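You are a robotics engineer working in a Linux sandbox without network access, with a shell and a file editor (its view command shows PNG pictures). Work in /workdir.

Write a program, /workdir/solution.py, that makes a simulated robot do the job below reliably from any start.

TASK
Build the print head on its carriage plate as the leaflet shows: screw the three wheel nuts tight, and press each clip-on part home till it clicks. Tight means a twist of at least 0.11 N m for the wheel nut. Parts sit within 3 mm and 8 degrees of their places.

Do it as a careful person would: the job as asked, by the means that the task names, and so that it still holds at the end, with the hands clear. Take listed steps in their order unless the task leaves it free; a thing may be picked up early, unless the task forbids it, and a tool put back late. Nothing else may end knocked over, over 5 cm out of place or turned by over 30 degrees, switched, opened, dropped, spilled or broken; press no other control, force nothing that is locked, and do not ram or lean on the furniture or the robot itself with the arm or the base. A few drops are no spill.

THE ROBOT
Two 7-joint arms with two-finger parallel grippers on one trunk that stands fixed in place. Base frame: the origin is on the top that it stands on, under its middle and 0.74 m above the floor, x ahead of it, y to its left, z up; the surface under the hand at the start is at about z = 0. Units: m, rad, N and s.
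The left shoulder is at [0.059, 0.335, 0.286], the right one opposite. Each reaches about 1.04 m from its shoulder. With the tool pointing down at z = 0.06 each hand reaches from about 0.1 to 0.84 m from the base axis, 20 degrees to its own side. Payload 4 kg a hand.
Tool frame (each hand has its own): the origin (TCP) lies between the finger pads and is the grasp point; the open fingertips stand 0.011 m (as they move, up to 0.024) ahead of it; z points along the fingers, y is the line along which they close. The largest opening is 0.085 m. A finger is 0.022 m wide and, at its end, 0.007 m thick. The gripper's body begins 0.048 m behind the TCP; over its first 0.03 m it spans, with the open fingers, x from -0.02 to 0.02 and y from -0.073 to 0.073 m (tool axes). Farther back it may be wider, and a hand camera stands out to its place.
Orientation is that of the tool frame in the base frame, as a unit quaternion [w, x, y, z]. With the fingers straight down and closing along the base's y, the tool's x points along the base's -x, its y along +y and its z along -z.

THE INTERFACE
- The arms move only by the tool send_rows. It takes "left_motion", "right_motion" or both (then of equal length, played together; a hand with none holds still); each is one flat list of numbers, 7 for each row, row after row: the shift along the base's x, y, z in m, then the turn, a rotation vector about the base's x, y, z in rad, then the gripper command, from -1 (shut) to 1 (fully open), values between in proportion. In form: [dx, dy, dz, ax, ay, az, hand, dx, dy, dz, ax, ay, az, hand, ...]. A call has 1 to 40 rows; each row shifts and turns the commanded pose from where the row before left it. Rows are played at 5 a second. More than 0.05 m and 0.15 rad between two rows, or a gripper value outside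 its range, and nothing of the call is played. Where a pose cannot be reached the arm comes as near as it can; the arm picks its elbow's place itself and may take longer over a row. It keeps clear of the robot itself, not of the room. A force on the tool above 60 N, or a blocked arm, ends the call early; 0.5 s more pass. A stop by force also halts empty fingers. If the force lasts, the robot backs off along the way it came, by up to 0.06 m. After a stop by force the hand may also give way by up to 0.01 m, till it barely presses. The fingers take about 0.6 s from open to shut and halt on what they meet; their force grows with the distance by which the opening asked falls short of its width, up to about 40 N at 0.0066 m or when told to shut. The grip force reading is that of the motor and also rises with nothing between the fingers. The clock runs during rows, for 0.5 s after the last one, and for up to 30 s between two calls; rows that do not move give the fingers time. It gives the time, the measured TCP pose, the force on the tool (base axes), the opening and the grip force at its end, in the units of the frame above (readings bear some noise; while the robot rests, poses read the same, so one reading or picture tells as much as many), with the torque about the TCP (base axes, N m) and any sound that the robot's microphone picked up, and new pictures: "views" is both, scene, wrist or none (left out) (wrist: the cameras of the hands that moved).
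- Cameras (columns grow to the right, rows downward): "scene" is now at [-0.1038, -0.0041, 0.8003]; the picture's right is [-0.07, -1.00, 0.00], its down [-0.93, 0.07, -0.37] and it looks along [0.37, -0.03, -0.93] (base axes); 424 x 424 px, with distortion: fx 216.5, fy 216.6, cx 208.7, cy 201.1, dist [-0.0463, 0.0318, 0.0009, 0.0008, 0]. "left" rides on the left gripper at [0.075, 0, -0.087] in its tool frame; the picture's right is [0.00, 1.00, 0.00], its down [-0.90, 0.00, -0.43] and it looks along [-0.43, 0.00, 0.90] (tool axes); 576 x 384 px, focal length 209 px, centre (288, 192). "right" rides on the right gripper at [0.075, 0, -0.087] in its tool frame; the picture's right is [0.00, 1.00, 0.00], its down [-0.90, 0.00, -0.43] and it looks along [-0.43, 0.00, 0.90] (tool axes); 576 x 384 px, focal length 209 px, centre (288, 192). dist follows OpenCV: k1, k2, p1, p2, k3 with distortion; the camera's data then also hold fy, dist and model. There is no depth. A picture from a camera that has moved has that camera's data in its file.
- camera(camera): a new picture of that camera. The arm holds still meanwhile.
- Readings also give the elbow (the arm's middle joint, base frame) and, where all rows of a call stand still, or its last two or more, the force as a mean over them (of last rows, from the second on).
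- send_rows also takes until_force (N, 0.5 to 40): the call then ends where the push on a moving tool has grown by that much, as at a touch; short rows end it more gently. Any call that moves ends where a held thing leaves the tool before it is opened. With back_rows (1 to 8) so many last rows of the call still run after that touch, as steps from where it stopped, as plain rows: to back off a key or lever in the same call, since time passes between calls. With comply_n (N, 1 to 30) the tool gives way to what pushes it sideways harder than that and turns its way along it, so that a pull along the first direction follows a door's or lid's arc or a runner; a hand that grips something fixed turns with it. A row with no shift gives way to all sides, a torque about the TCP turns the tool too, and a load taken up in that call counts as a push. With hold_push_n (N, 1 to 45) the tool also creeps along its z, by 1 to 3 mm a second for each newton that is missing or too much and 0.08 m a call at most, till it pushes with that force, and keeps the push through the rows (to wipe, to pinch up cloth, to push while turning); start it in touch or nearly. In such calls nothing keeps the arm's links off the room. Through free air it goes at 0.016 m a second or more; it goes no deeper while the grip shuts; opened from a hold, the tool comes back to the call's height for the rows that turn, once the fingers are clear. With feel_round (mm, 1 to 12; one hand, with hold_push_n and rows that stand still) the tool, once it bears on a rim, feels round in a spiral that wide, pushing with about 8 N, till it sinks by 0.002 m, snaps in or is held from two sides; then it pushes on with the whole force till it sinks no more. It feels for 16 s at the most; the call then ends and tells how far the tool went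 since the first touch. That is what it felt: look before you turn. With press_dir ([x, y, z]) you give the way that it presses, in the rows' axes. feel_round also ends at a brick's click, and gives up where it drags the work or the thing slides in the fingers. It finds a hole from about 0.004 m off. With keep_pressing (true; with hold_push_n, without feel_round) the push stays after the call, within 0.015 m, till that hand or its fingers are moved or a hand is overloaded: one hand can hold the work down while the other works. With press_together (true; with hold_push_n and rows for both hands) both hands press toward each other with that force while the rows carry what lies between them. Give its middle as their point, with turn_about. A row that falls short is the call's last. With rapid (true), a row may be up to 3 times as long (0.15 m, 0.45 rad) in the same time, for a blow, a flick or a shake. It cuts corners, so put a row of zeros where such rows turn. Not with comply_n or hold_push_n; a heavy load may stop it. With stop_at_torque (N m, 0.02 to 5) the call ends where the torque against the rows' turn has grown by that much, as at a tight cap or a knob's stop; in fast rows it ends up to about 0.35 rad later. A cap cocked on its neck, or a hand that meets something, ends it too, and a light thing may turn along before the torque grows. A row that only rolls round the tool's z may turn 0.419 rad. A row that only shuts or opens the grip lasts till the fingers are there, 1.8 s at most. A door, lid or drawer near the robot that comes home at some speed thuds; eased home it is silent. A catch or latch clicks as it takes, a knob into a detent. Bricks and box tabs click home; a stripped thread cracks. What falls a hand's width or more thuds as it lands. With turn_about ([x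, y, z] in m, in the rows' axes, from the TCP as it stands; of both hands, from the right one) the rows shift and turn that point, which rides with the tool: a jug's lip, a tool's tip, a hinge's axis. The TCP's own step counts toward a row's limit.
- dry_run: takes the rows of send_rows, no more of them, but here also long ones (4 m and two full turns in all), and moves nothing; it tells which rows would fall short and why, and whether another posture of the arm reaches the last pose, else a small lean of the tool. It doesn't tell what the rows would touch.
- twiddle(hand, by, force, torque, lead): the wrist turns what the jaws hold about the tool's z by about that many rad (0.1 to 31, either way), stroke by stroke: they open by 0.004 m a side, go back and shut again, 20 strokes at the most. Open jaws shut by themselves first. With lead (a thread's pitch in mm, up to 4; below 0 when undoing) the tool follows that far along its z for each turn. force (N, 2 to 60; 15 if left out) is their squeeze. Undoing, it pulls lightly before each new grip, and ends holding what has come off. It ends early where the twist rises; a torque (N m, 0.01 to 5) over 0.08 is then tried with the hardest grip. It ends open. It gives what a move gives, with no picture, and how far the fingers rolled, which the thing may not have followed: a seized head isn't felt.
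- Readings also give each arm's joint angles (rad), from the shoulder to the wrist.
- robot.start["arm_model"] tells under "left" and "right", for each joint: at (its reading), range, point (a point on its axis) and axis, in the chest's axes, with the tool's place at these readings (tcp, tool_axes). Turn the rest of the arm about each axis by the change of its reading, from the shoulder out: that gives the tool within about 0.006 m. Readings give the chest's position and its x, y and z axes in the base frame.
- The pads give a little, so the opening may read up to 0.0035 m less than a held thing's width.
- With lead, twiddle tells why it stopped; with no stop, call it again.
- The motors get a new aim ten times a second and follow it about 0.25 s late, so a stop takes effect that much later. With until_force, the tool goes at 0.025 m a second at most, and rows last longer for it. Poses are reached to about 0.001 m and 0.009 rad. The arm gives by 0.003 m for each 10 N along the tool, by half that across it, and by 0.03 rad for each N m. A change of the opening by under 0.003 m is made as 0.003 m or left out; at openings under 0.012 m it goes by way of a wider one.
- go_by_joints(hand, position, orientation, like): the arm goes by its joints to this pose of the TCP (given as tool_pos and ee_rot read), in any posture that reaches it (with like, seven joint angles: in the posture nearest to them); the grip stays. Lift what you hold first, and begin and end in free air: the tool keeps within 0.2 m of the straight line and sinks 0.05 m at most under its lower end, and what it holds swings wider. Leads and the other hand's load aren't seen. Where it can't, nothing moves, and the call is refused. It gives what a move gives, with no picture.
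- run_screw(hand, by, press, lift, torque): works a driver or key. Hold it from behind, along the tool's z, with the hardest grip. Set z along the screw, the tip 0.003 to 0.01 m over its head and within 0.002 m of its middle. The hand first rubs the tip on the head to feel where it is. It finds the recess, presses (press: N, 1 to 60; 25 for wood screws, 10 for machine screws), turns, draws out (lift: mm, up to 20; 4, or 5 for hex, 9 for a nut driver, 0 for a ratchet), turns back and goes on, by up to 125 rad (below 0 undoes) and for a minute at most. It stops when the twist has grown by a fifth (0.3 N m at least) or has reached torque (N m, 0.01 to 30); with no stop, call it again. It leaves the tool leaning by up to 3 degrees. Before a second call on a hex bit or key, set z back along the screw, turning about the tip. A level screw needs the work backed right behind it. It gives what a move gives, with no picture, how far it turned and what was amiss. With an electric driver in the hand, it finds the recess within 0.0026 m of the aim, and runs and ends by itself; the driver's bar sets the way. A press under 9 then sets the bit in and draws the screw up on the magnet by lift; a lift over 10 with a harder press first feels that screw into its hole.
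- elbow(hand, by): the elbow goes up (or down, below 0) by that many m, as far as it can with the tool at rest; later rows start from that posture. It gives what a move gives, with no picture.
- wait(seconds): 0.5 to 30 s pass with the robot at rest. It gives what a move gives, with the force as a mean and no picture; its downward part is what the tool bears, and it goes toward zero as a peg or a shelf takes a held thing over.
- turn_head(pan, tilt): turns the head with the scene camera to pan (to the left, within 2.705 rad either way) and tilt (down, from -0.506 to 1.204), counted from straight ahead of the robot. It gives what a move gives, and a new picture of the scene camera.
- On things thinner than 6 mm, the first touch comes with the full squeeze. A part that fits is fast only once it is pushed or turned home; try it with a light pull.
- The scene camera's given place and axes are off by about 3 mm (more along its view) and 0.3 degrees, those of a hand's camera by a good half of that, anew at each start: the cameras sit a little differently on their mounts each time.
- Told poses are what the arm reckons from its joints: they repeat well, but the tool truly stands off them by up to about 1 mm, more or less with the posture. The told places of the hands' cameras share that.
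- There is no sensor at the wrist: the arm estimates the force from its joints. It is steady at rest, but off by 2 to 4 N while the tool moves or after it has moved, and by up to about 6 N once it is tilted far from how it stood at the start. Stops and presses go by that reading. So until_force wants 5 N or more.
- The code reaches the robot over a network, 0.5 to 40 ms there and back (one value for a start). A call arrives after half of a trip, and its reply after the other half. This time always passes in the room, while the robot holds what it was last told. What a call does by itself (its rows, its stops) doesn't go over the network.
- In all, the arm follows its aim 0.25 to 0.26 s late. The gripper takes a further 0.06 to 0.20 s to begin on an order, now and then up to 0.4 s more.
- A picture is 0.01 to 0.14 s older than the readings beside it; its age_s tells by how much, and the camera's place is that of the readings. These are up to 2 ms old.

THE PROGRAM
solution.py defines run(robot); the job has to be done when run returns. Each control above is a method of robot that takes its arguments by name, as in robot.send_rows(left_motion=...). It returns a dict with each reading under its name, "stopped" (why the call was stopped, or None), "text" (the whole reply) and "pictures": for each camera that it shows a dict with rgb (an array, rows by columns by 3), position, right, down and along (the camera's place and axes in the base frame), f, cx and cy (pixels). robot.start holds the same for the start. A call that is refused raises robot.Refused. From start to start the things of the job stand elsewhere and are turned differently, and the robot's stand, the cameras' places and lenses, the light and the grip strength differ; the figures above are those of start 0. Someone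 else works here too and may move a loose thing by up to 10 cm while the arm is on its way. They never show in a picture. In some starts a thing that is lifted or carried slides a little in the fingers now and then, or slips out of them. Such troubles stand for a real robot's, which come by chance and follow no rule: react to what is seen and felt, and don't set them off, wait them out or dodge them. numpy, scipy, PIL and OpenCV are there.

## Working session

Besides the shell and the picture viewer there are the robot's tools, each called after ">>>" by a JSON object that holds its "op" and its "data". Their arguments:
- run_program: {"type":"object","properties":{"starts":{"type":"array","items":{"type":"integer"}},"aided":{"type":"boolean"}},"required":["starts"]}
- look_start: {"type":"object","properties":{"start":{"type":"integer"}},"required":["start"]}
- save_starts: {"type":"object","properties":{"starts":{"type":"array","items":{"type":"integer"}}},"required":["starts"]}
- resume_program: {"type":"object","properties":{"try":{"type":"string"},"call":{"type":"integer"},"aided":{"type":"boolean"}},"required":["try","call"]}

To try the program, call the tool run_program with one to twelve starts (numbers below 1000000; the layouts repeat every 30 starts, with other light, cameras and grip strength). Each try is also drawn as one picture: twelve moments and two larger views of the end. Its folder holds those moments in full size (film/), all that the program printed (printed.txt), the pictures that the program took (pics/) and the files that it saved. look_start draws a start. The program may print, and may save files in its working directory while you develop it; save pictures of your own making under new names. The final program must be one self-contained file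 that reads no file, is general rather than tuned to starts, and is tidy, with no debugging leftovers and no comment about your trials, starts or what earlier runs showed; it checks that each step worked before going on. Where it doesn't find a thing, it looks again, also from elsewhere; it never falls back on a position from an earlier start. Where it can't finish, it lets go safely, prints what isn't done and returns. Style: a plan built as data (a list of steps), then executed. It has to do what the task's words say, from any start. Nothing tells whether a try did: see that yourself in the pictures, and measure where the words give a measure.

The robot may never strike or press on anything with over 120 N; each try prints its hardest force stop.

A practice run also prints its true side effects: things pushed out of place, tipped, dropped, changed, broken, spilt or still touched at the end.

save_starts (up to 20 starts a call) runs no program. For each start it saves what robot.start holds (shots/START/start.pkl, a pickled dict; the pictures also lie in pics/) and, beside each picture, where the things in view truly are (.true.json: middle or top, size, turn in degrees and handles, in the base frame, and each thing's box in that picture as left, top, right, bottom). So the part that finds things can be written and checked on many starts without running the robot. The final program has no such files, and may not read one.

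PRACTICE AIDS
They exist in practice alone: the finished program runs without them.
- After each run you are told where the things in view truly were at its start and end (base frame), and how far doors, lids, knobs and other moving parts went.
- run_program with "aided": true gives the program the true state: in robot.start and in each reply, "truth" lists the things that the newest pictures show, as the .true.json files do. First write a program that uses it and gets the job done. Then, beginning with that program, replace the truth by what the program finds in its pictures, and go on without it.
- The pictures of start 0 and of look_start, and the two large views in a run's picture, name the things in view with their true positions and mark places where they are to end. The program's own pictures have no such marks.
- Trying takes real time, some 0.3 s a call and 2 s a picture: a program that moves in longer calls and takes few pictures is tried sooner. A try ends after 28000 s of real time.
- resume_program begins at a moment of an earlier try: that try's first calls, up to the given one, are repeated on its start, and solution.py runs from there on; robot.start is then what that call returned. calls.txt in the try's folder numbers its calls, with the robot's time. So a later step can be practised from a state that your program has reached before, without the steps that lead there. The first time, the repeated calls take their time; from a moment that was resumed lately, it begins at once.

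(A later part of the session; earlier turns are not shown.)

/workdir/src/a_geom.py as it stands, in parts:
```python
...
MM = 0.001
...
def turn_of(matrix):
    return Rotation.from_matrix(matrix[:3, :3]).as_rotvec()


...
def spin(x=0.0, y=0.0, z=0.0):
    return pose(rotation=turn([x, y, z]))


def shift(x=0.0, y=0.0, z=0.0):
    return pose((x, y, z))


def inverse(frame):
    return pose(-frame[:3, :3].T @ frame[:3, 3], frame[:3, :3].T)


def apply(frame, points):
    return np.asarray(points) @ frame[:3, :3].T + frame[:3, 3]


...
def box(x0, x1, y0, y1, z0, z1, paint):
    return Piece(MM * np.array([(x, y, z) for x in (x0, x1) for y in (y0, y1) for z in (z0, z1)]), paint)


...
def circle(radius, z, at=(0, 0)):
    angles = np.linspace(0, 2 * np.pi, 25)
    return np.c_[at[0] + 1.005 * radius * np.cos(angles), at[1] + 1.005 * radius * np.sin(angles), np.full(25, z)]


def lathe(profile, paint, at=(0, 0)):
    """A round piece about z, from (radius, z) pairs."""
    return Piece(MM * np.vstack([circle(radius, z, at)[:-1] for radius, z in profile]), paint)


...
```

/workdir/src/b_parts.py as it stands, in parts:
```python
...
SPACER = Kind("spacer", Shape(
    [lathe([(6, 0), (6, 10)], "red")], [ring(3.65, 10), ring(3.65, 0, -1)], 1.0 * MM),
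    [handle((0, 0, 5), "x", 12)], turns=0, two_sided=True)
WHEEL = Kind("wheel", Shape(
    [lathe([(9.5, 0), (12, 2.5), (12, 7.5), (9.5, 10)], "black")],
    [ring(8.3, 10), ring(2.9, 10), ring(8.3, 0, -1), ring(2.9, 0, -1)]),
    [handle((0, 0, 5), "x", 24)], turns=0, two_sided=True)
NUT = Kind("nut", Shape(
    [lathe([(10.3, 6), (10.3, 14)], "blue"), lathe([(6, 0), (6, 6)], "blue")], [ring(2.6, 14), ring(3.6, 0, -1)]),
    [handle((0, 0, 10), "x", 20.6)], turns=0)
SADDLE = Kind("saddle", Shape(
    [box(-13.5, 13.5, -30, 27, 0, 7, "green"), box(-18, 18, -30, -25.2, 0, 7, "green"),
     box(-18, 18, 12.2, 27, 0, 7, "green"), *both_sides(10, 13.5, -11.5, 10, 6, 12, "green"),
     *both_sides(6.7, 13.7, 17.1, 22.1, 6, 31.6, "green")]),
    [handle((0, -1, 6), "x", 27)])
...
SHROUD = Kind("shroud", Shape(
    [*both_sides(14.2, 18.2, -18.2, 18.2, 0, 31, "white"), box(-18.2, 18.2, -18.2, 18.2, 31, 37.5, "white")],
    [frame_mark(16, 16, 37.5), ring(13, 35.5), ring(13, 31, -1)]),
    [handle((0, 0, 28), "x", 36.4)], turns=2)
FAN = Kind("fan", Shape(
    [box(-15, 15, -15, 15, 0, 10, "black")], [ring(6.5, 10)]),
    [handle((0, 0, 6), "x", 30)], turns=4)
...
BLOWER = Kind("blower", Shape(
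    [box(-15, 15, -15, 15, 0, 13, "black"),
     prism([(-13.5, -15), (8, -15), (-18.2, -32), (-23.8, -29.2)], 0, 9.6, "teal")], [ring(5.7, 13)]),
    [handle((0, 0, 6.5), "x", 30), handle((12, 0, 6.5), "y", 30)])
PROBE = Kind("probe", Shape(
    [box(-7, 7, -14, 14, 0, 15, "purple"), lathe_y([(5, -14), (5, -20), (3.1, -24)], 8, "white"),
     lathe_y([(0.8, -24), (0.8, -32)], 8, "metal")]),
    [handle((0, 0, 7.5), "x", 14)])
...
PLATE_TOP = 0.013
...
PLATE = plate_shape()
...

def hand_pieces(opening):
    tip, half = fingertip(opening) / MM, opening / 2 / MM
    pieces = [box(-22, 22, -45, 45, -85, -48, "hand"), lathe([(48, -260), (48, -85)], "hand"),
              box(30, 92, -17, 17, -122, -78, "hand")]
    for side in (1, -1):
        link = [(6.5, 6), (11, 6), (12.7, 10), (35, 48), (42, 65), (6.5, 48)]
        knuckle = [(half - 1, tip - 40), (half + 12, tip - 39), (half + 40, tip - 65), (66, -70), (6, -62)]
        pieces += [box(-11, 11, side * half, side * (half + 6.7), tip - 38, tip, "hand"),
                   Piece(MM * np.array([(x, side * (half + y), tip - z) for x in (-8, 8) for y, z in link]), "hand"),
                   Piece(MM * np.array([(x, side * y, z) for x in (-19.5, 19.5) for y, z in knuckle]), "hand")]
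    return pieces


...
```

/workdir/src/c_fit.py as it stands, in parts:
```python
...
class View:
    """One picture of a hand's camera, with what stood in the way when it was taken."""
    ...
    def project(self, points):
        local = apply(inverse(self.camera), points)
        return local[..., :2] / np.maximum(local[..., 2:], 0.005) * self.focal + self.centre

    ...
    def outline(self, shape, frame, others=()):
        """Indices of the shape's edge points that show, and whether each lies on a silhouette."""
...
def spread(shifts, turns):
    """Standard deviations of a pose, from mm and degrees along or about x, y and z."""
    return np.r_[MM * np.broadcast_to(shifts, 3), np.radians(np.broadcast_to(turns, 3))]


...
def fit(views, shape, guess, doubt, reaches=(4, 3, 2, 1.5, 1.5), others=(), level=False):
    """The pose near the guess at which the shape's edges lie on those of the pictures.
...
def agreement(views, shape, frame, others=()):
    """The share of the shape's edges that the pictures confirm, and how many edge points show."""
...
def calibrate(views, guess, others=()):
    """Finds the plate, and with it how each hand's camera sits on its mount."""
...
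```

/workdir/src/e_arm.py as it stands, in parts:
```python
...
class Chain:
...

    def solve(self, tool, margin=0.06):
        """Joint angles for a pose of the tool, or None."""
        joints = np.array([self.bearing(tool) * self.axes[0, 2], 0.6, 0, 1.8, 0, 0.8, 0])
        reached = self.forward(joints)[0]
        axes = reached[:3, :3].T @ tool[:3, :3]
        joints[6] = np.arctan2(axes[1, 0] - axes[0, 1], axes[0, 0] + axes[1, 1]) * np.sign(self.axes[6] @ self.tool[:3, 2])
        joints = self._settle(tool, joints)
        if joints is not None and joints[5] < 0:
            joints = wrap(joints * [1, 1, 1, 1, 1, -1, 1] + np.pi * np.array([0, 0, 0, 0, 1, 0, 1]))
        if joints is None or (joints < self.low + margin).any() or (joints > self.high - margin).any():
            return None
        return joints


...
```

```bash
cd /workdir && sed -e 's/stopped in row [0-9]* ([a-z]* hand): the force on the tool changed by as much as was asked; the commanded pose now lies on the row.s line, as far along as the tool got/TOUCH/g' -e 's/[a-z]* joints allow a turn about the tool.s z of: \[[^]]*\]//' runs/010_start22/printed.txt | cut -c1-330
```

```text
left [ 0.52  0.56 -0.54  1.87  0.38  0.82  0.64] 19.5
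left [ 0.82  0.55 -0.1   1.92  0.08  0.68 -0.58] 22.6
left [ 1.12  0.5   0.32  1.9  -0.22  0.78 -1.78] 26.4
right [ 0.87  0.51 -0.06  1.86  0.05  0.78 -2.06] 36.7
right [ 0.61  0.61 -0.44  1.88  0.37  0.73 -0.86] 40.6
right [ 0.35  0.68 -0.87  1.84  0.65  0.94  0.38] 45.2
plate [318.   5.  13.   0.   0. -90.] [array([0., 0., 0., 0., 0., 0.]), array([0., 0., 0., 0., 0., 0.])] (0.0, 0)
{'wheel spacer': 3, 'carriage wheel': 3, 'hot end': 1, 'wheel nut': 3, 'hot end saddle': 1, 'hot end clamp': 1, 'fan shroud': 1, 'hot end fan': 1, 'fan guard': 1, 'bed probe': 1, 'part blower': 1, 'belt grip': 2, 'carriage plate': 1, 'print head project board': 1}
===== spacer right t 50.0
fit [0. 0. 0. 0. 0. 0.] (0.0, 0)
at None [0. 0. 0. 0. 0. 0.] (0.0, 0)
width 0.0116 49.8
hand [ 0.  0.  0.  0. -0. -0.] (0.0, 0) plate [0. 0. 0. 0. 0. 0.] (0.0, 0)
   hover None rel [ 0.93  0.18 35.9 ] F [-0.5 -0.2 -0.3] M [ 0.05 -0.2  -0.02] t 69.0 
   touch TOUCH rel [-0.77  0.68  0.4 ] F [-0.6 -0.5  1.1] M [ 0.24 -0.2   0.21] t 72.4  | TOUCH
final [-35.  58.   0.   0.   0.   0.] (0.0, 0)
truth [-35.  57.  -0.   0.   0. -67.] [0.013, 0.023] 0
Traceback (most recent call last):
  File "solution.py", line 652, in run
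    _,X,G=best
    ^^^^^
TypeError: cannot unpack non-iterable NoneType object
EXC TypeError('cannot unpack non-iterable NoneType object')
Traceback (most recent call last):
  File "solution.py", line 652, in run
    _,X,G=best
    ^^^^^
TypeError: cannot unpack non-iterable NoneType object
EXC TypeError('cannot unpack non-iterable NoneType object')
===== wheel left t 82.5
fit [0. 0. 0. 0. 0. 0.] (0.0, 0)
at None [0. 0. 0. 0. 0. 0.] (0.0, 0)
width 0.0243 49.7
hand [ 0.  0. -0.  0. -0. -0.] (0.0, 0) plate [0. 0. 0. 0. 0. 0.] (0.0, 0)
   hover None rel [-0.29 -0.81 26.7 ] F [0.  1.4 0.1] M [-0.19  0.09  0.  ] t 99.2 
   touch TOUCH rel [-0.19 -0.51 21.6 ] F [-0.2  0.9 -0.7] M [-0.07  0.06 -0.03] t 100.5  | TOUCH
final [-35.  58.  10.   0.   0.   0.] (0.0, 0)
truth [-35.  57.  10.   0.   0.   0.] [0.023, 0.033] 0
===== wheel left t 102.6
fit [0. 0. 0. 0. 0. 0.] (0.0, 0)
at None [0. 0. 0. 0. 0. 0.] (0.0, 0)
width 0.0243 50.0
hand [ 0. -0. -0. -0.  0. -0.] (0.0, 0) plate [0. 0. 0. 0. 0. 0.] (0.0, 0)
   hover None rel [ 0.15  1.28 24.6 ] F [0.8 2.9 0.7] M [-0.37  0.29  0.  ] t 118.8 
   touch None rel [  0.15  -0.32 -10.3 ] F [1.6 1.3 1.7] M [-0.09  0.31 -0.05] t 121.9 
final [35. 58. 10.  0.  0.  0.] (0.0, 0)
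truth [36. 58. -0.  0.  0.  0.] [0.013, 0.023] 0
===== wheel left t 124.2
fit [0. 0. 0. 0. 0. 0.] (0.0, 0)
at None [0. 0. 0. 0. 0. 0.] (0.0, 0)
width 0.0243 50.4
hand [ 0.  0. -0. -0. -0.  0.] (0.0, 0) plate [0. 0. 0. 0. 0. 0.] (0.0, 0)
   hover None rel [-0.09 -0.51 25.2 ] F [ 0.4  1.7 -0.3] M [-0.25  0.21  0.06] t 140.9 
   touch None rel [  0.21  -0.31 -10.1 ] F [-0.8  1.7  4.6] M [-0.16  0.13  0.07] t 144.1 
final [ 0. 18. 10.  0.  0.  0.] (0.0, 0)
truth [ 1. 18. -0.  0.  0. -1.] [0.013, 0.023] 0
===== nut left t 147.1
fit [0. 0. 0. 0. 0. 0.] (0.0, 0)
at None [0. 0. 0. 0. 0. 0.] (0.0, 0)
width 0.0192 49.1
hand [-0.  0. -0. -0.  0. -0.] (0.0, 0) plate [0. 0. 0. 0. 0. 0.] (0.0, 0)
   hover None rel [ 0.45 -0.54 15.8 ] F [-0.3  1.8 -0.7] M [-0.31  0.08 -0.04] t 164.7 
   touch TOUCH rel [0.65 0.66 5.2 ] F [ 0.8 -0.1  0.2] M [-0.13  0.33 -0.08] t 166.4  | TOUCH
   twiddle None rel [0.35 0.46 3.4 ] F [-0.4  0.7  0.2] M [-0.17  0.06  0.06] t 228.5 fingers rolled: 17.104 | strokes: 6
[ 0.08  0.94 -1.09  1.87  1.    1.    2.92] 0.0293
   twiddle None rel [1.15 1.16 2.1 ] F [ 0.3  1.6 -0.2] M [-0.2   0.17 -0.1 ] t 298.6 fingers rolled: 15.708 | strokes: 6
[ 0.08  0.95 -1.09  1.86  0.99  1.01  2.95] 0.0293
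   twiddle the twist at the wrist rose to the torque asked for rel [0.65 0.76 0.9 ] F [-1.   1.   1.1] M [-0.05 -0.05 -0.01] t 335.8 fingers rolled: 4.957 | strokes: 4 | stopped: the twist at the wrist rose to the torque asked for
[ 0.36  0.7  -0.55  1.87  0.52  0.72  1.02] 0.0293
final [-35.  58.  20.   0.   0.   0.] (0.0, 0)
truth [ -35.   58.   21.   -0.   -0. -150.] [0.034, 0.048] 0
Traceback (most recent call last):
  File "solution.py", line 652, in run
    _,X,G=best
    ^^^^^
TypeError: cannot unpack non-iterable NoneType object
EXC TypeError('cannot unpack non-iterable NoneType object')
===== nut left t 339.8
fit [0. 0. 0. 0. 0. 0.] (0.0, 0)
at None [0. 0. 0. 0. 0. 0.] (0.0, 0)
width 0.0192 50.1
hand [ 0. -0. -0.  0. -0.  0.] (0.0, 0) plate [0. 0. 0. 0. 0. 0.] (0.0, 0)
   hover None rel [-0.49  0.4  14.9 ] F [-1.   2.2  0.4] M [-0.29  0.05 -0.12] t 360.7 
   touch TOUCH rel [-0.09 -0.1   5.1 ] F [-0.2  1.5  0.9] M [-0.24  0.16 -0.01] t 362.3  | TOUCH
   twiddle None rel [-0.49  1.1   4.1 ] F [-0.1  1.8 -0.9] M [-0.24  0.11  0.02] t 425.2 fingers rolled: 17.104 | strokes: 6
[ 0.23  0.93 -1.08  1.88  1.01  1.01  2.77] 0.0293
   twiddle None rel [-0.99  1.3   2.6 ] F [-0.1  1.7  0.8] M [-0.15  0.1   0.05] t 495.3 fingers rolled: 15.708 | strokes: 6
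[ 0.22  0.92 -1.07  1.89  1.02  0.99  2.77] 0.0293
   twiddle the twist at the wrist rose to the torque asked for rel [-0.59  0.3   2.3 ] F [-0.4  1.5  1.9] M [-0.18 -0.04  0.  ] t 532.3 fingers rolled: 4.957 | strokes: 4 | stopped: the twist at the wrist rose to the torque asked for
[ 0.52  0.68 -0.53  1.9   0.56  0.69  0.85] 0.0293
final [ 0. 18. 20.  0.  0.  0.] (0.0, 0)
truth [  0.  18.  21.   0.   0. -62.] [0.034, 0.048] 0
===== saddle right t 78.4
fit [0. 0. 0. 0. 0. 0.] (0.0, 0)
at None [0. 0. 0. 0. 0. 0.] (0.0, 0)
width 0.0268 49.9
hand [ 0.  0. -0. -0. -0.  0.] (0.0, 0) plate [0. 0. 0. 0. 0. 0.] (0.0, 0)
   hover None rel [-0.15  0.77  8.5 ] F [ 0.8 -1.4 -0.6] M [0.24 0.06 0.1 ] t 557.7 
   touch TOUCH rel [-0.35 -0.13  4.5 ] F [-0.2 -0.9 -0.5] M [0.06 0.03 0.26] t 559.0  | TOUCH
   push10 TOUCH rel [-0.25 -0.13  4.5 ] F [ 0.1 -0.9 -0.4] M [0.04 0.05 0.25] t 560.3  | TOUCH
   push20 TOUCH rel [-0.25  0.27  4.3 ] F [-0.4 -0.6 -0.3] M [0.18 0.05 0.14] t 562.0  | TOUCH
   push35 TOUCH rel [0.15 0.37 2.5 ] F [-0.4 -0.9 -0.1] M [ 0.31 -0.05  0.03] t 564.5  | TOUCH
final [  0. -34.   0.   0.   0.   0.] (0.0, 0)
truth [ -0.  -32.5   3.2   0.    0.    0. ] [0.013, 0.051] 5
Traceback (most recent call last):
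  File "solution.py", line 652, in run
    _,X,G=best
    ^^^^^
TypeError: cannot unpack non-iterable NoneType object
EXC TypeError('cannot unpack non-iterable NoneType object')
Traceback (most recent call last):
  File "solution.py", line 652, in run
    _,X,G=best
    ^^^^^
TypeError: cannot unpack non-iterable NoneType object
EXC TypeError('cannot unpack non-iterable NoneType object')
===== shroud right t 570.2
fit [0. 0. 0. 0. 0. 0.] (0.0, 0)
at None [0. 0. 0. 0. 0. 0.] (0.0, 0)
width 0.0359 50.0
hand [ 0.  0.  0.  0. -0. -0.] (0.0, 0) plate [0. 0. 0. 0. 0. 0.] (0.0, 0)
   hover None rel [-0.3   0.07 26.05] F [ 0.7 -1.1 -1.3] M [ 0.22 -0.02  0.04] t 584.0 
   touch TOUCH rel [-1.5   0.47  1.55] F [-1.9 -0.2  0.8] M [0.2  0.18 0.01] t 586.6  | TOUCH
   push10 TOUCH rel [-1.4   0.67  1.55] F [-2.1 -0.8  0.3] M [0.17 0.16 0.02] t 588.0  | TOUCH
   push20 TOUCH rel [-1.4   0.77  1.55] F [-2.3 -1.6  1.6] M [0.27 0.11 0.01] t 589.9  | TOUCH
   push35 TOUCH rel [-1.9   0.17  0.35] F [-2.6 -1.2  2.8] M [0.39 0.1  0.07] t 592.5  | heard: snap | TOUCH
final [  0.  -40.5   0.    0.    0.    0. ] (0.0, 0)
truth [ -0.   -42.     0.25   0.     0.   180.  ] [0.013, 0.051] 0
===== fan right t 594.9
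fit [0. 0. 0. 0. 0. 0.] (0.0, 0)
at None [0. 0. 0. 0. 0. 0.] (0.0, 0)
width 0.03 49.7
hand [-0. -0. -0.  0.  0.  0.] (0.0, 0) plate [0. 0. 0. 0. 0. 0.] (0.0, 0)
   hover None rel [0.18 0.22 8.9 ] F [ 0.8 -0.4 -0.7] M [-0.08  0.06  0.03] t 613.8 
   touch TOUCH rel [-0.02 -0.38  2.1 ] F [ 1.5 -0.8 -0.1] M [0.01 0.21 0.12] t 615.2  | TOUCH
   push10 TOUCH rel [-0.02 -0.18  2.  ] F [ 1.7 -0.8  0.2] M [-0.01  0.29  0.04] t 616.6  | TOUCH
   push20 TOUCH rel [-0.02 -0.08  2.  ] F [ 1.7 -1.   0.5] M [-0.11  0.34 -0.06] t 618.4  | TOUCH
   push35 TOUCH rel [-2.02  0.52 -0.3 ] F [-2.6 -1.3  2.2] M [-0.04  0.1   0.15] t 621.2  | TOUCH
final [  0.  -40.5  35.5   0.    0.    0. ] (0.0, 0)
truth [ -0. -42.  35.   0.   0. 180.] [0.048, 0.058] 0
Traceback (most recent call last):
  File "solution.py", line 652, in run
    _,X,G=best
    ^^^^^
TypeError: cannot unpack non-iterable NoneType object
EXC TypeError('cannot unpack non-iterable NoneType object')
===== blower right t 625.7
fit [0. 0. 0. 0. 0. 0.] (0.0, 0)
at None [0. 0. 0. 0. 0. 0.] (0.0, 0)
width 0.03 49.6
hand [ 0. -0.  0.  0.  0.  0.] (0.0, 0) plate [0. 0. 0. 0. 0. 0.] (0.0, 0)
   hover None rel [-0.08  0.19  9.67] F [-0.4 -1.3 -0.9] M [ 0.2  -0.07  0.06] t 645.4 
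   touch TOUCH rel [0.32 0.39 1.87] F [ 0.5 -2.1  1.2] M [ 0.26 -0.12  0.17] t 646.9  | TOUCH
   push10 TOUCH rel [0.42 0.19 1.77] F [ 0.  -2.2  1.5] M [ 0.28 -0.15  0.15] t 648.1  | TOUCH
   push20 TOUCH rel [ 0.42 -0.11  0.77] F [-0.3 -1.4 -2.3] M [0.18 0.01 0.16] t 649.7  | heard: snap | TOUCH
   push35 TOUCH rel [ 0.42 -0.01  0.47] F [-0.7 -2.5  0.9] M [ 0.14  0.06 -0.03] t 651.9  | TOUCH
final [ 50. -40.   0.   0.   0.   0.] (0.0, 0)
truth [ 50.25 -39.42   0.5    0.     0.     1.  ] [0.013, 0.026] 0
===== probe left t 539.5
fit [0. 0. 0. 0. 0. 0.] (0.0, 0)
at None [0. 0. 0. 0. 0. 0.] (0.0, 0)
width 0.0141 49.5
hand [ 0.  0. -0. -0.  0.  0.] (0.0, 0) plate [0. 0. 0. 0. 0. 0.] (0.0, 0)
   hover None rel [-0.2   0.21  8.91] F [-0.1  1.6 -0.1] M [-0.22  0.01 -0.11] t 676.1 
   touch TOUCH rel [ 0.1  -0.39  1.71] F [-0.4  1.5  0.8] M [-0.2   0.07 -0.08] t 677.5  | TOUCH
   push10 TOUCH rel [ 0.5  -0.09  0.51] F [-0.3  2.9 -3.1] M [-0.29  0.01 -0.1 ] t 678.8  | heard: snap | TOUCH
   push20 TOUCH rel [ 0.5  -0.09  0.41] F [-0.1  2.1 -0.3] M [-0.18  0.06 -0.15] t 680.6  | TOUCH
   push35 TOUCH rel [ 0.4   0.11 -0.09] F [ 0.6  0.7 -2. ] M [0.06 0.   0.05] t 682.9  | TOUCH
final [-50. -40.   0.   0.   0.   0.] (0.0, 0)
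truth [-50.  -40.    0.5   0.    0.    0. ] [0.013, 0.028] 0
===== belt grip right t 658.3
Traceback (most recent call last):
  File "solution.py", line 656, in run
    tt=min((u for u in v.truth if u['name']==t['name']),key=lambda u:norm(np.array(u['centre'])-t['centre']))
ValueError: min() iterable argument is empty
EXC ValueError('min() iterable argument is empty')
===== belt grip right t 694.3
Traceback (most recent call last):
  File "solution.py", line 656, in run
    tt=min((u for u in v.truth if u['name']==t['name']),key=lambda u:norm(np.array(u['centre'])-t['centre']))
ValueError: min() iterable argument is empty
EXC ValueError('min() iterable argument is empty')
```

View /workdir/runs/010_start22/film.png

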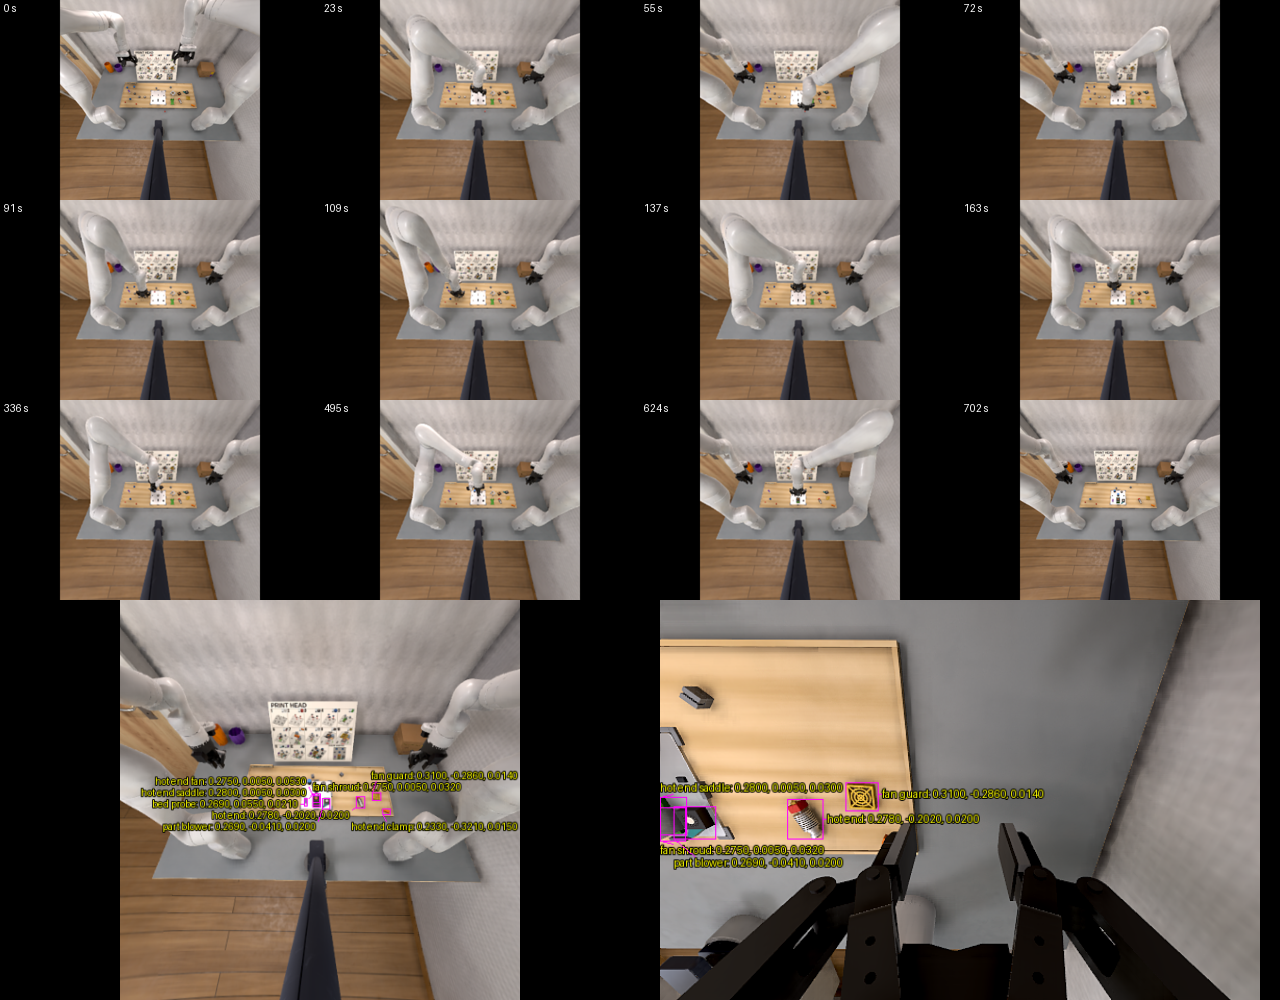

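```bash
cd /workdir && ls -l --time-style=full-iso runs/010_start22/*.pkl | awk '{print $7,$9}' | sed -n '1p;10p;20p;30p;40p;50p;60p;$p'; head -20 runs/007_start22/printed.txt | cut -c1-200 | tail -8; sed -n 20,45p runs/007_start22/printed.txt | cut -c1-160
python3 - <<'E'
p='src/b_parts.py'; s=open(p).read()
s=s.replace('''    pieces = [box(-22, 22, -45, 45, -85, -48, "hand"), lathe([(48, -260), (48, -85)], "hand"),
              box(30, 92, -17, 17, -122, -78, "hand")]
''','''    pieces = [box(-22, 22, -45, 45, -85, -48, "hand")]
''')
s=s.replace('''def hand_pieces(opening):''','''WRIST = [lathe([(48, -260), (48, -85)], "hand"), box(30, 92, -17, 17, -122, -78, "hand")]


def hand_pieces(opening):''')
open(p,'w').write(s)
p='src/e_arm.py'; s=open(p).read()
s=s.replace("if joints is not None and joints[5] < 0:","if joints is not None and abs(joints[4]) > np.pi / 2:").replace("margin=0.06","margin=0.04")
open(p,'w').write(s)
E
cat > dev/off.py <<'E'
import glob,pickle,time,sys,os
for f in sorted(glob.glob('/workdir/src/*.py')): exec(open(f).read())
np.set_printoptions(precision=2,suppress=True,linewidth=170)
class FakeArm(Arm):
    def __init__(s,side): s.side=side; s.trim=np.eye(4)
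ARMS={s:FakeArm(s) for s in('left','right')}
def LV(f,arms=ARMS):
    d=pickle.load(open(f,'rb')); a=arms[d['side']]; a.reply=d['reply']; v=View(d['reply']['pictures'][d['side']],a); v.d=d; v.truth=d['reply'].get('truth',[]); return v
def show(T): return np.r_[T[:3,3]/MM,np.degrees(turn_of(T))]
def overlay(v,items,c=None,r=None,n=420,occ=(),dots=True):
    sh,T=items[0]
    c=apply(T,sh.middle) if c is None else c; r=r or sh.radius*1.15; u=v.project(c); h=r/apply(inverse(v.camera),c)[2]*v.focal*1.1
    sc=n/(2*h); A=np.array([[sc,0,n/2-u[0]*sc],[0,sc,n/2-u[1]*sc]])
    im=cv2.warpAffine(v.rgb,A,(n,n),flags=cv2.INTER_CUBIC)[:,:,::-1].copy()
    for k,(sh,T) in enumerate(items if dots else []):
        for p in v.project(apply(T,sh.points[v.outline(sh,T,list(occ)+items[:k]+items[k+1:])[0]]))@A[:,:2].T+A[:,2]: cv2.circle(im,(int(p[0]*16),int(p[1]*16)),16,(255,0,255),-1,cv2.LINE_AA,4)
    return im
def sheet(ims,cols,out='v.png'):
    ims=list(ims)
    while len(ims)%cols: ims.append(np.zeros_like(ims[0]))
    cv2.imwrite(out,np.vstack([np.hstack(ims[i:i+cols]) for i in range(0,len(ims),cols)]))
E
cat > dev/a1.py <<'E'
exec(open('dev/off.py').read())
R='runs/010_start22/'
V=[LV(f) for f in sorted(glob.glob(R+'*_plate.pkl'))]
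t=time.time(); P=calibrate(V,shift(0.320,0.002,PLATE_TOP)@spin(z=-1.55)); print(time.time()-t,show(P),[show(a.trim) for a in ARMS.values()],agreement(V,PLATE,P))
m=pickle.load(open('dev/mounts22.pkl','rb'))
ims=[]
for f in sorted(glob.glob(R+'*_hover.pkl')):
    v=LV(f); ims.append(overlay(v,[(PLATE,P)],apply(v.tool,[0,0,0.03]),0.04,330,dots=False))
sheet(ims,4)
E
export OPENBLAS_NUM_THREADS=1; python3 dev/a1.py
```

```text
00:25:27.125857096 runs/010_start22/000_plate.pkl
00:26:00.374291697 runs/010_start22/009_spacer_at.pkl
00:26:53.856104110 runs/010_start22/019_wheel_at.pkl
00:27:48.592452570 runs/010_start22/029_nut_at.pkl
00:40:35.841364089 runs/010_start22/039_saddle_at.pkl
00:42:08.205364653 runs/010_start22/049_fan_at.pkl
00:43:38.887244594 runs/010_start22/059_probe_at.pkl
00:44:20.797393630 runs/010_start22/064_beltgrip_pre.pkl
right_moment: [0.0, -0.02, 0.02]
right_grip_width: 0.0851
right_grip_force: 0.1
right_joint angles: [-0.134, 0.314, -0.78, 1.447, 0.22, 1.468, 2.499]
right_elbow: [0.184, -0.3539, 0.6872]
chest position: [-0.0, -0.0, 0.2859]
chest axes: [[1.0, 0.0, 0.0], [0.0, 1.0, 0.0], [0.0, 0.0, 1.0]]
head pan, tilt: [0.01, 1.068]
head pan, tilt: [0.01, 1.068]
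20.9 [0.3297, 0.0002, 0.1198] [0.0, -0.001, 1.0, -0.003] [0.89, 0.511, 0.007, 1.848, 0.0, 0.784, 2.258]
(0, 0, 0) 21.7 [0.3299, 0.0002, 0.1202] [0.001, 0.0, 1.0, -0.002] [-0.5, -0.4, -0.4]
(0, 0, -0.02) 22.4 [0.3301, -0.0004, 0.0997] [0.0, 0.0, 1.0, -0.003] [0.4, 0.6, -0.3]
(0, 0, 0) 23.1 [0.33, -0.0003, 0.1001] [0.001, 0.0, 1.0, -0.002] [0.4, 0.5, -0.5]
(0.0003, 0, 0) 23.8 [0.33, -0.0003, 0.1001] [0.001, 0.0, 1.0, -0.002] [0.4, 0.4, -0.4]
(0.0003, 0, 0) 24.6 [0.33, -0.0003, 0.1] [0.0, 0.0, 1.0, -0.002] [0.5, 0.5, -0.5]
(0.0003, 0, 0) 25.3 [0.331, -0.0, 0.1003] [0.0, 0.0, 1.0, -0.002] [0.0, 0.4, -1.0]
(-0.0003, 0, 0) 26.0 [0.3309, -0.0001, 0.1002] [0.0, 0.0, 1.0, -0.002] [0.2, 0.5, -0.9]
(-0.0003, 0, 0) 26.7 [0.3299, -0.0002, 0.0999] [0.001, 0.0, 1.0, -0.002] [0.2, 0.6, -0.3]
(-0.001, 0, 0) 27.4 [0.3288, -0.0001, 0.1] [0.001, 0.0, 1.0, -0.002] [0.3, 0.4, -0.5]
(0, 0.0005, 0) 28.2 [0.3289, 0.001, 0.1004] [0.0, 0.0, 1.0, -0.002] [0.5, 0.3, -0.4]
(0, 0.0005, 0) 28.9 [0.3289, 0.0009, 0.1002] [0.0, 0.0, 1.0, -0.002] [0.6, 0.4, -0.4]
(0, -0.001, 0) 29.6 [0.329, -0.0001, 0.1] [0.001, 0.0, 1.0, -0.002] [0.7, 0.5, -0.2]
(0, 0, -0.001) 30.3 [0.3291, 0.0003, 0.0989] [0.001, 0.0, 1.0, -0.002] [0.4, 0.6, -0.2]
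(0, 0, -0.01) 31.1 [0.3291, -0.0001, 0.0888] [0.0, 0.0, 1.0, -0.003] [0.2, 1.3, -0.4]
(0, 0, 0.031) 31.8 [0.3296, 0.0002, 0.1209] [0.001, 0.0, 1.0, -0.001] [-0.4, 1.4, -0.7]
0.06 0.0604 0.0 32.7
0.036 0.0359 0.1 33.9
0.022 0.022 0.0 34.8
0.012 0.012 0.0 35.8
0.0 0.0 37.3 36.9
0.085 0.0847 0.0 38.5
hot end [ 0.278  -0.202   0.0408] [0.2794, -0.1994, 0.0505] 0.0 39.8 [-2.3, 5.5, 31.0]
stopped stopped in row 3 (right hand): the held thing left the tool; the commanded pose is now the measured one
hot end saddle [ 0.269  -0.13    0.0363] [0.2694, -0.1304, 0.0369] 0.0268 49.5 [-0.4, 1.7, -0.8]
1.37251877784729 [317.78   5.9   13.     0.03   0.09 -90.  ] [array([ 2.21,  0.38, -2.43, -0.23,  0.16, -0.08]), array([ 0.69, -0.86, -1.19, -0.22,  0.26, -0.18])] (np.float64(0.7604537370017052), 3636)
```

View /workdir/v.png

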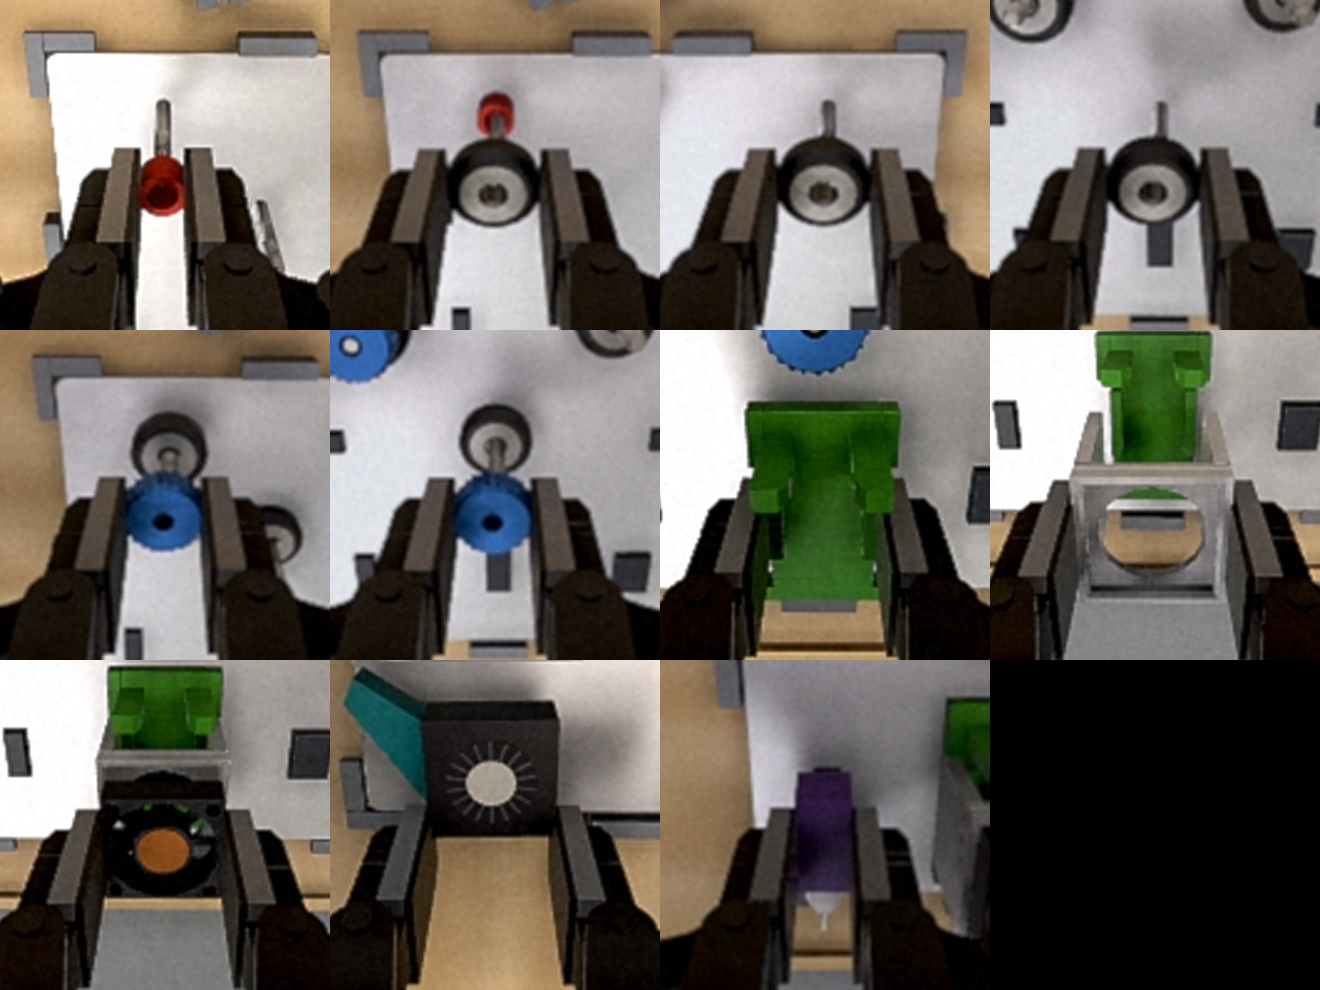

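```bash
cd /workdir && cat > dev/a2.py <<'E'
exec(open('dev/off.py').read())
R='runs/010_start22/'
V=[LV(f) for f in sorted(glob.glob(R+'*_plate.pkl'))]
P={}
for s in ARMS:
    W=[v for v in V if v.arm.side==s]; P[s]=calibrate(W,shift(0.320,0.002,PLATE_TOP)@spin(z=-1.55)); print(show(P[s]),show(ARMS[s].trim),agreement(W,PLATE,P[s]))
ims=[]
for key,kind,seat in [('spacer_done',SPACER,(-35,58,0)),('wheel_done',WHEEL,(-35,58,10)),('nut_done',NUT,(-35,58,20.5)),('saddle_done',SADDLE,(0,-34,2)),('shroud_done',SHROUD,(0,-43,0)),('fan_done',SADDLE,(0,-36.5,0)),('fan_done',FAN,(0,-43,35.5)),('blower_done',BLOWER,(50,-40,0)),('blower_done',SADDLE,(0,-36.5,0)),('blower_done',SHROUD,(0,-43,0)),('probe_done',PROBE,(-50,-40,0)),('probe_done',SADDLE,(0,-36.5,0))]:
    v=LV(sorted(glob.glob(R+f'*{key}.pkl'))[0]); p=P[v.arm.side]; S=p@shift(*MM*np.array(seat))
    occ=[(SHROUD.shape,p@shift(0,-0.043,0)),(FAN.shape,p@shift(0,-0.043,0.0355))] if kind is SADDLE and key!='saddle_done' else []
    F=fit([v],kind.shape,S,spread((2,2,1),(4,4,0.01 if kind.turns==0 else 2)),others=occ); print(key,kind.name,show(inverse(p)@F),agreement([v],kind.shape,F,occ))
    ims.append(overlay(v,[(kind.shape,F)],n=330,occ=occ))
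sheet(ims,4)
E
export OPENBLAS_NUM_THREADS=1; python3 dev/a2.py
```

```text
[317.99   5.8   13.     0.01   0.07 -90.  ] [ 2.28 -0.34 -2.47 -0.4   0.15 -0.09] (np.float64(0.7582224879002046), 1818)
[317.62   5.97  13.     0.05   0.08 -90.21] [ 0.76 -0.54 -1.17 -0.14  0.21  0.04] (np.float64(0.789243447696158), 1820)
spacer_done spacer [-35.76  56.26  -0.37  -2.95  -0.5    0.  ] (np.float64(0.5387394807227717), 112)
wheel_done wheel [-34.92  57.41   8.66   4.79  -2.4   -0.01] (np.float64(0.28058036228423794), 198)
nut_done nut [-34.2   56.98  19.11  -3.54  -6.31  -0.  ] (np.float64(0.47573802845480995), 106)
saddle_done saddle [  0.38 -34.96   1.87  -5.75  -0.02   0.32] (np.float64(0.7613827218042875), 318)
shroud_done shroud [  0.41 -42.88  -2.12   1.02  -0.76   0.51] (np.float64(0.42797514057459074), 364)
fan_done saddle [ -0.29 -36.5   -0.04   0.03   2.45  -0.5 ] (np.float64(0.4608228230252048), 205)
fan_done fan [  0.01 -42.28  35.26  -0.32  -1.05  -0.12] (np.float64(0.8460857143812522), 155)
blower_done blower [ 50.8  -39.69  -1.87   0.35  -0.35   1.16] (np.float64(0.8940515932884646), 221)
blower_done saddle [  0.23 -36.59   0.47  -0.76   0.43   0.7 ] (np.float64(0.6607914181192893), 154)
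blower_done shroud [  0.14 -43.73   0.28  -1.12  -0.16   0.31] (np.float64(0.7840297666066175), 212)
probe_done probe [-49.8  -41.31  -1.48  -1.69  -0.27  -0.07] (np.float64(0.8204554697163323), 155)
probe_done saddle [  0.12 -37.27  -0.14  -0.49  -0.7    0.61] (np.float64(0.586037673782317), 231)
```

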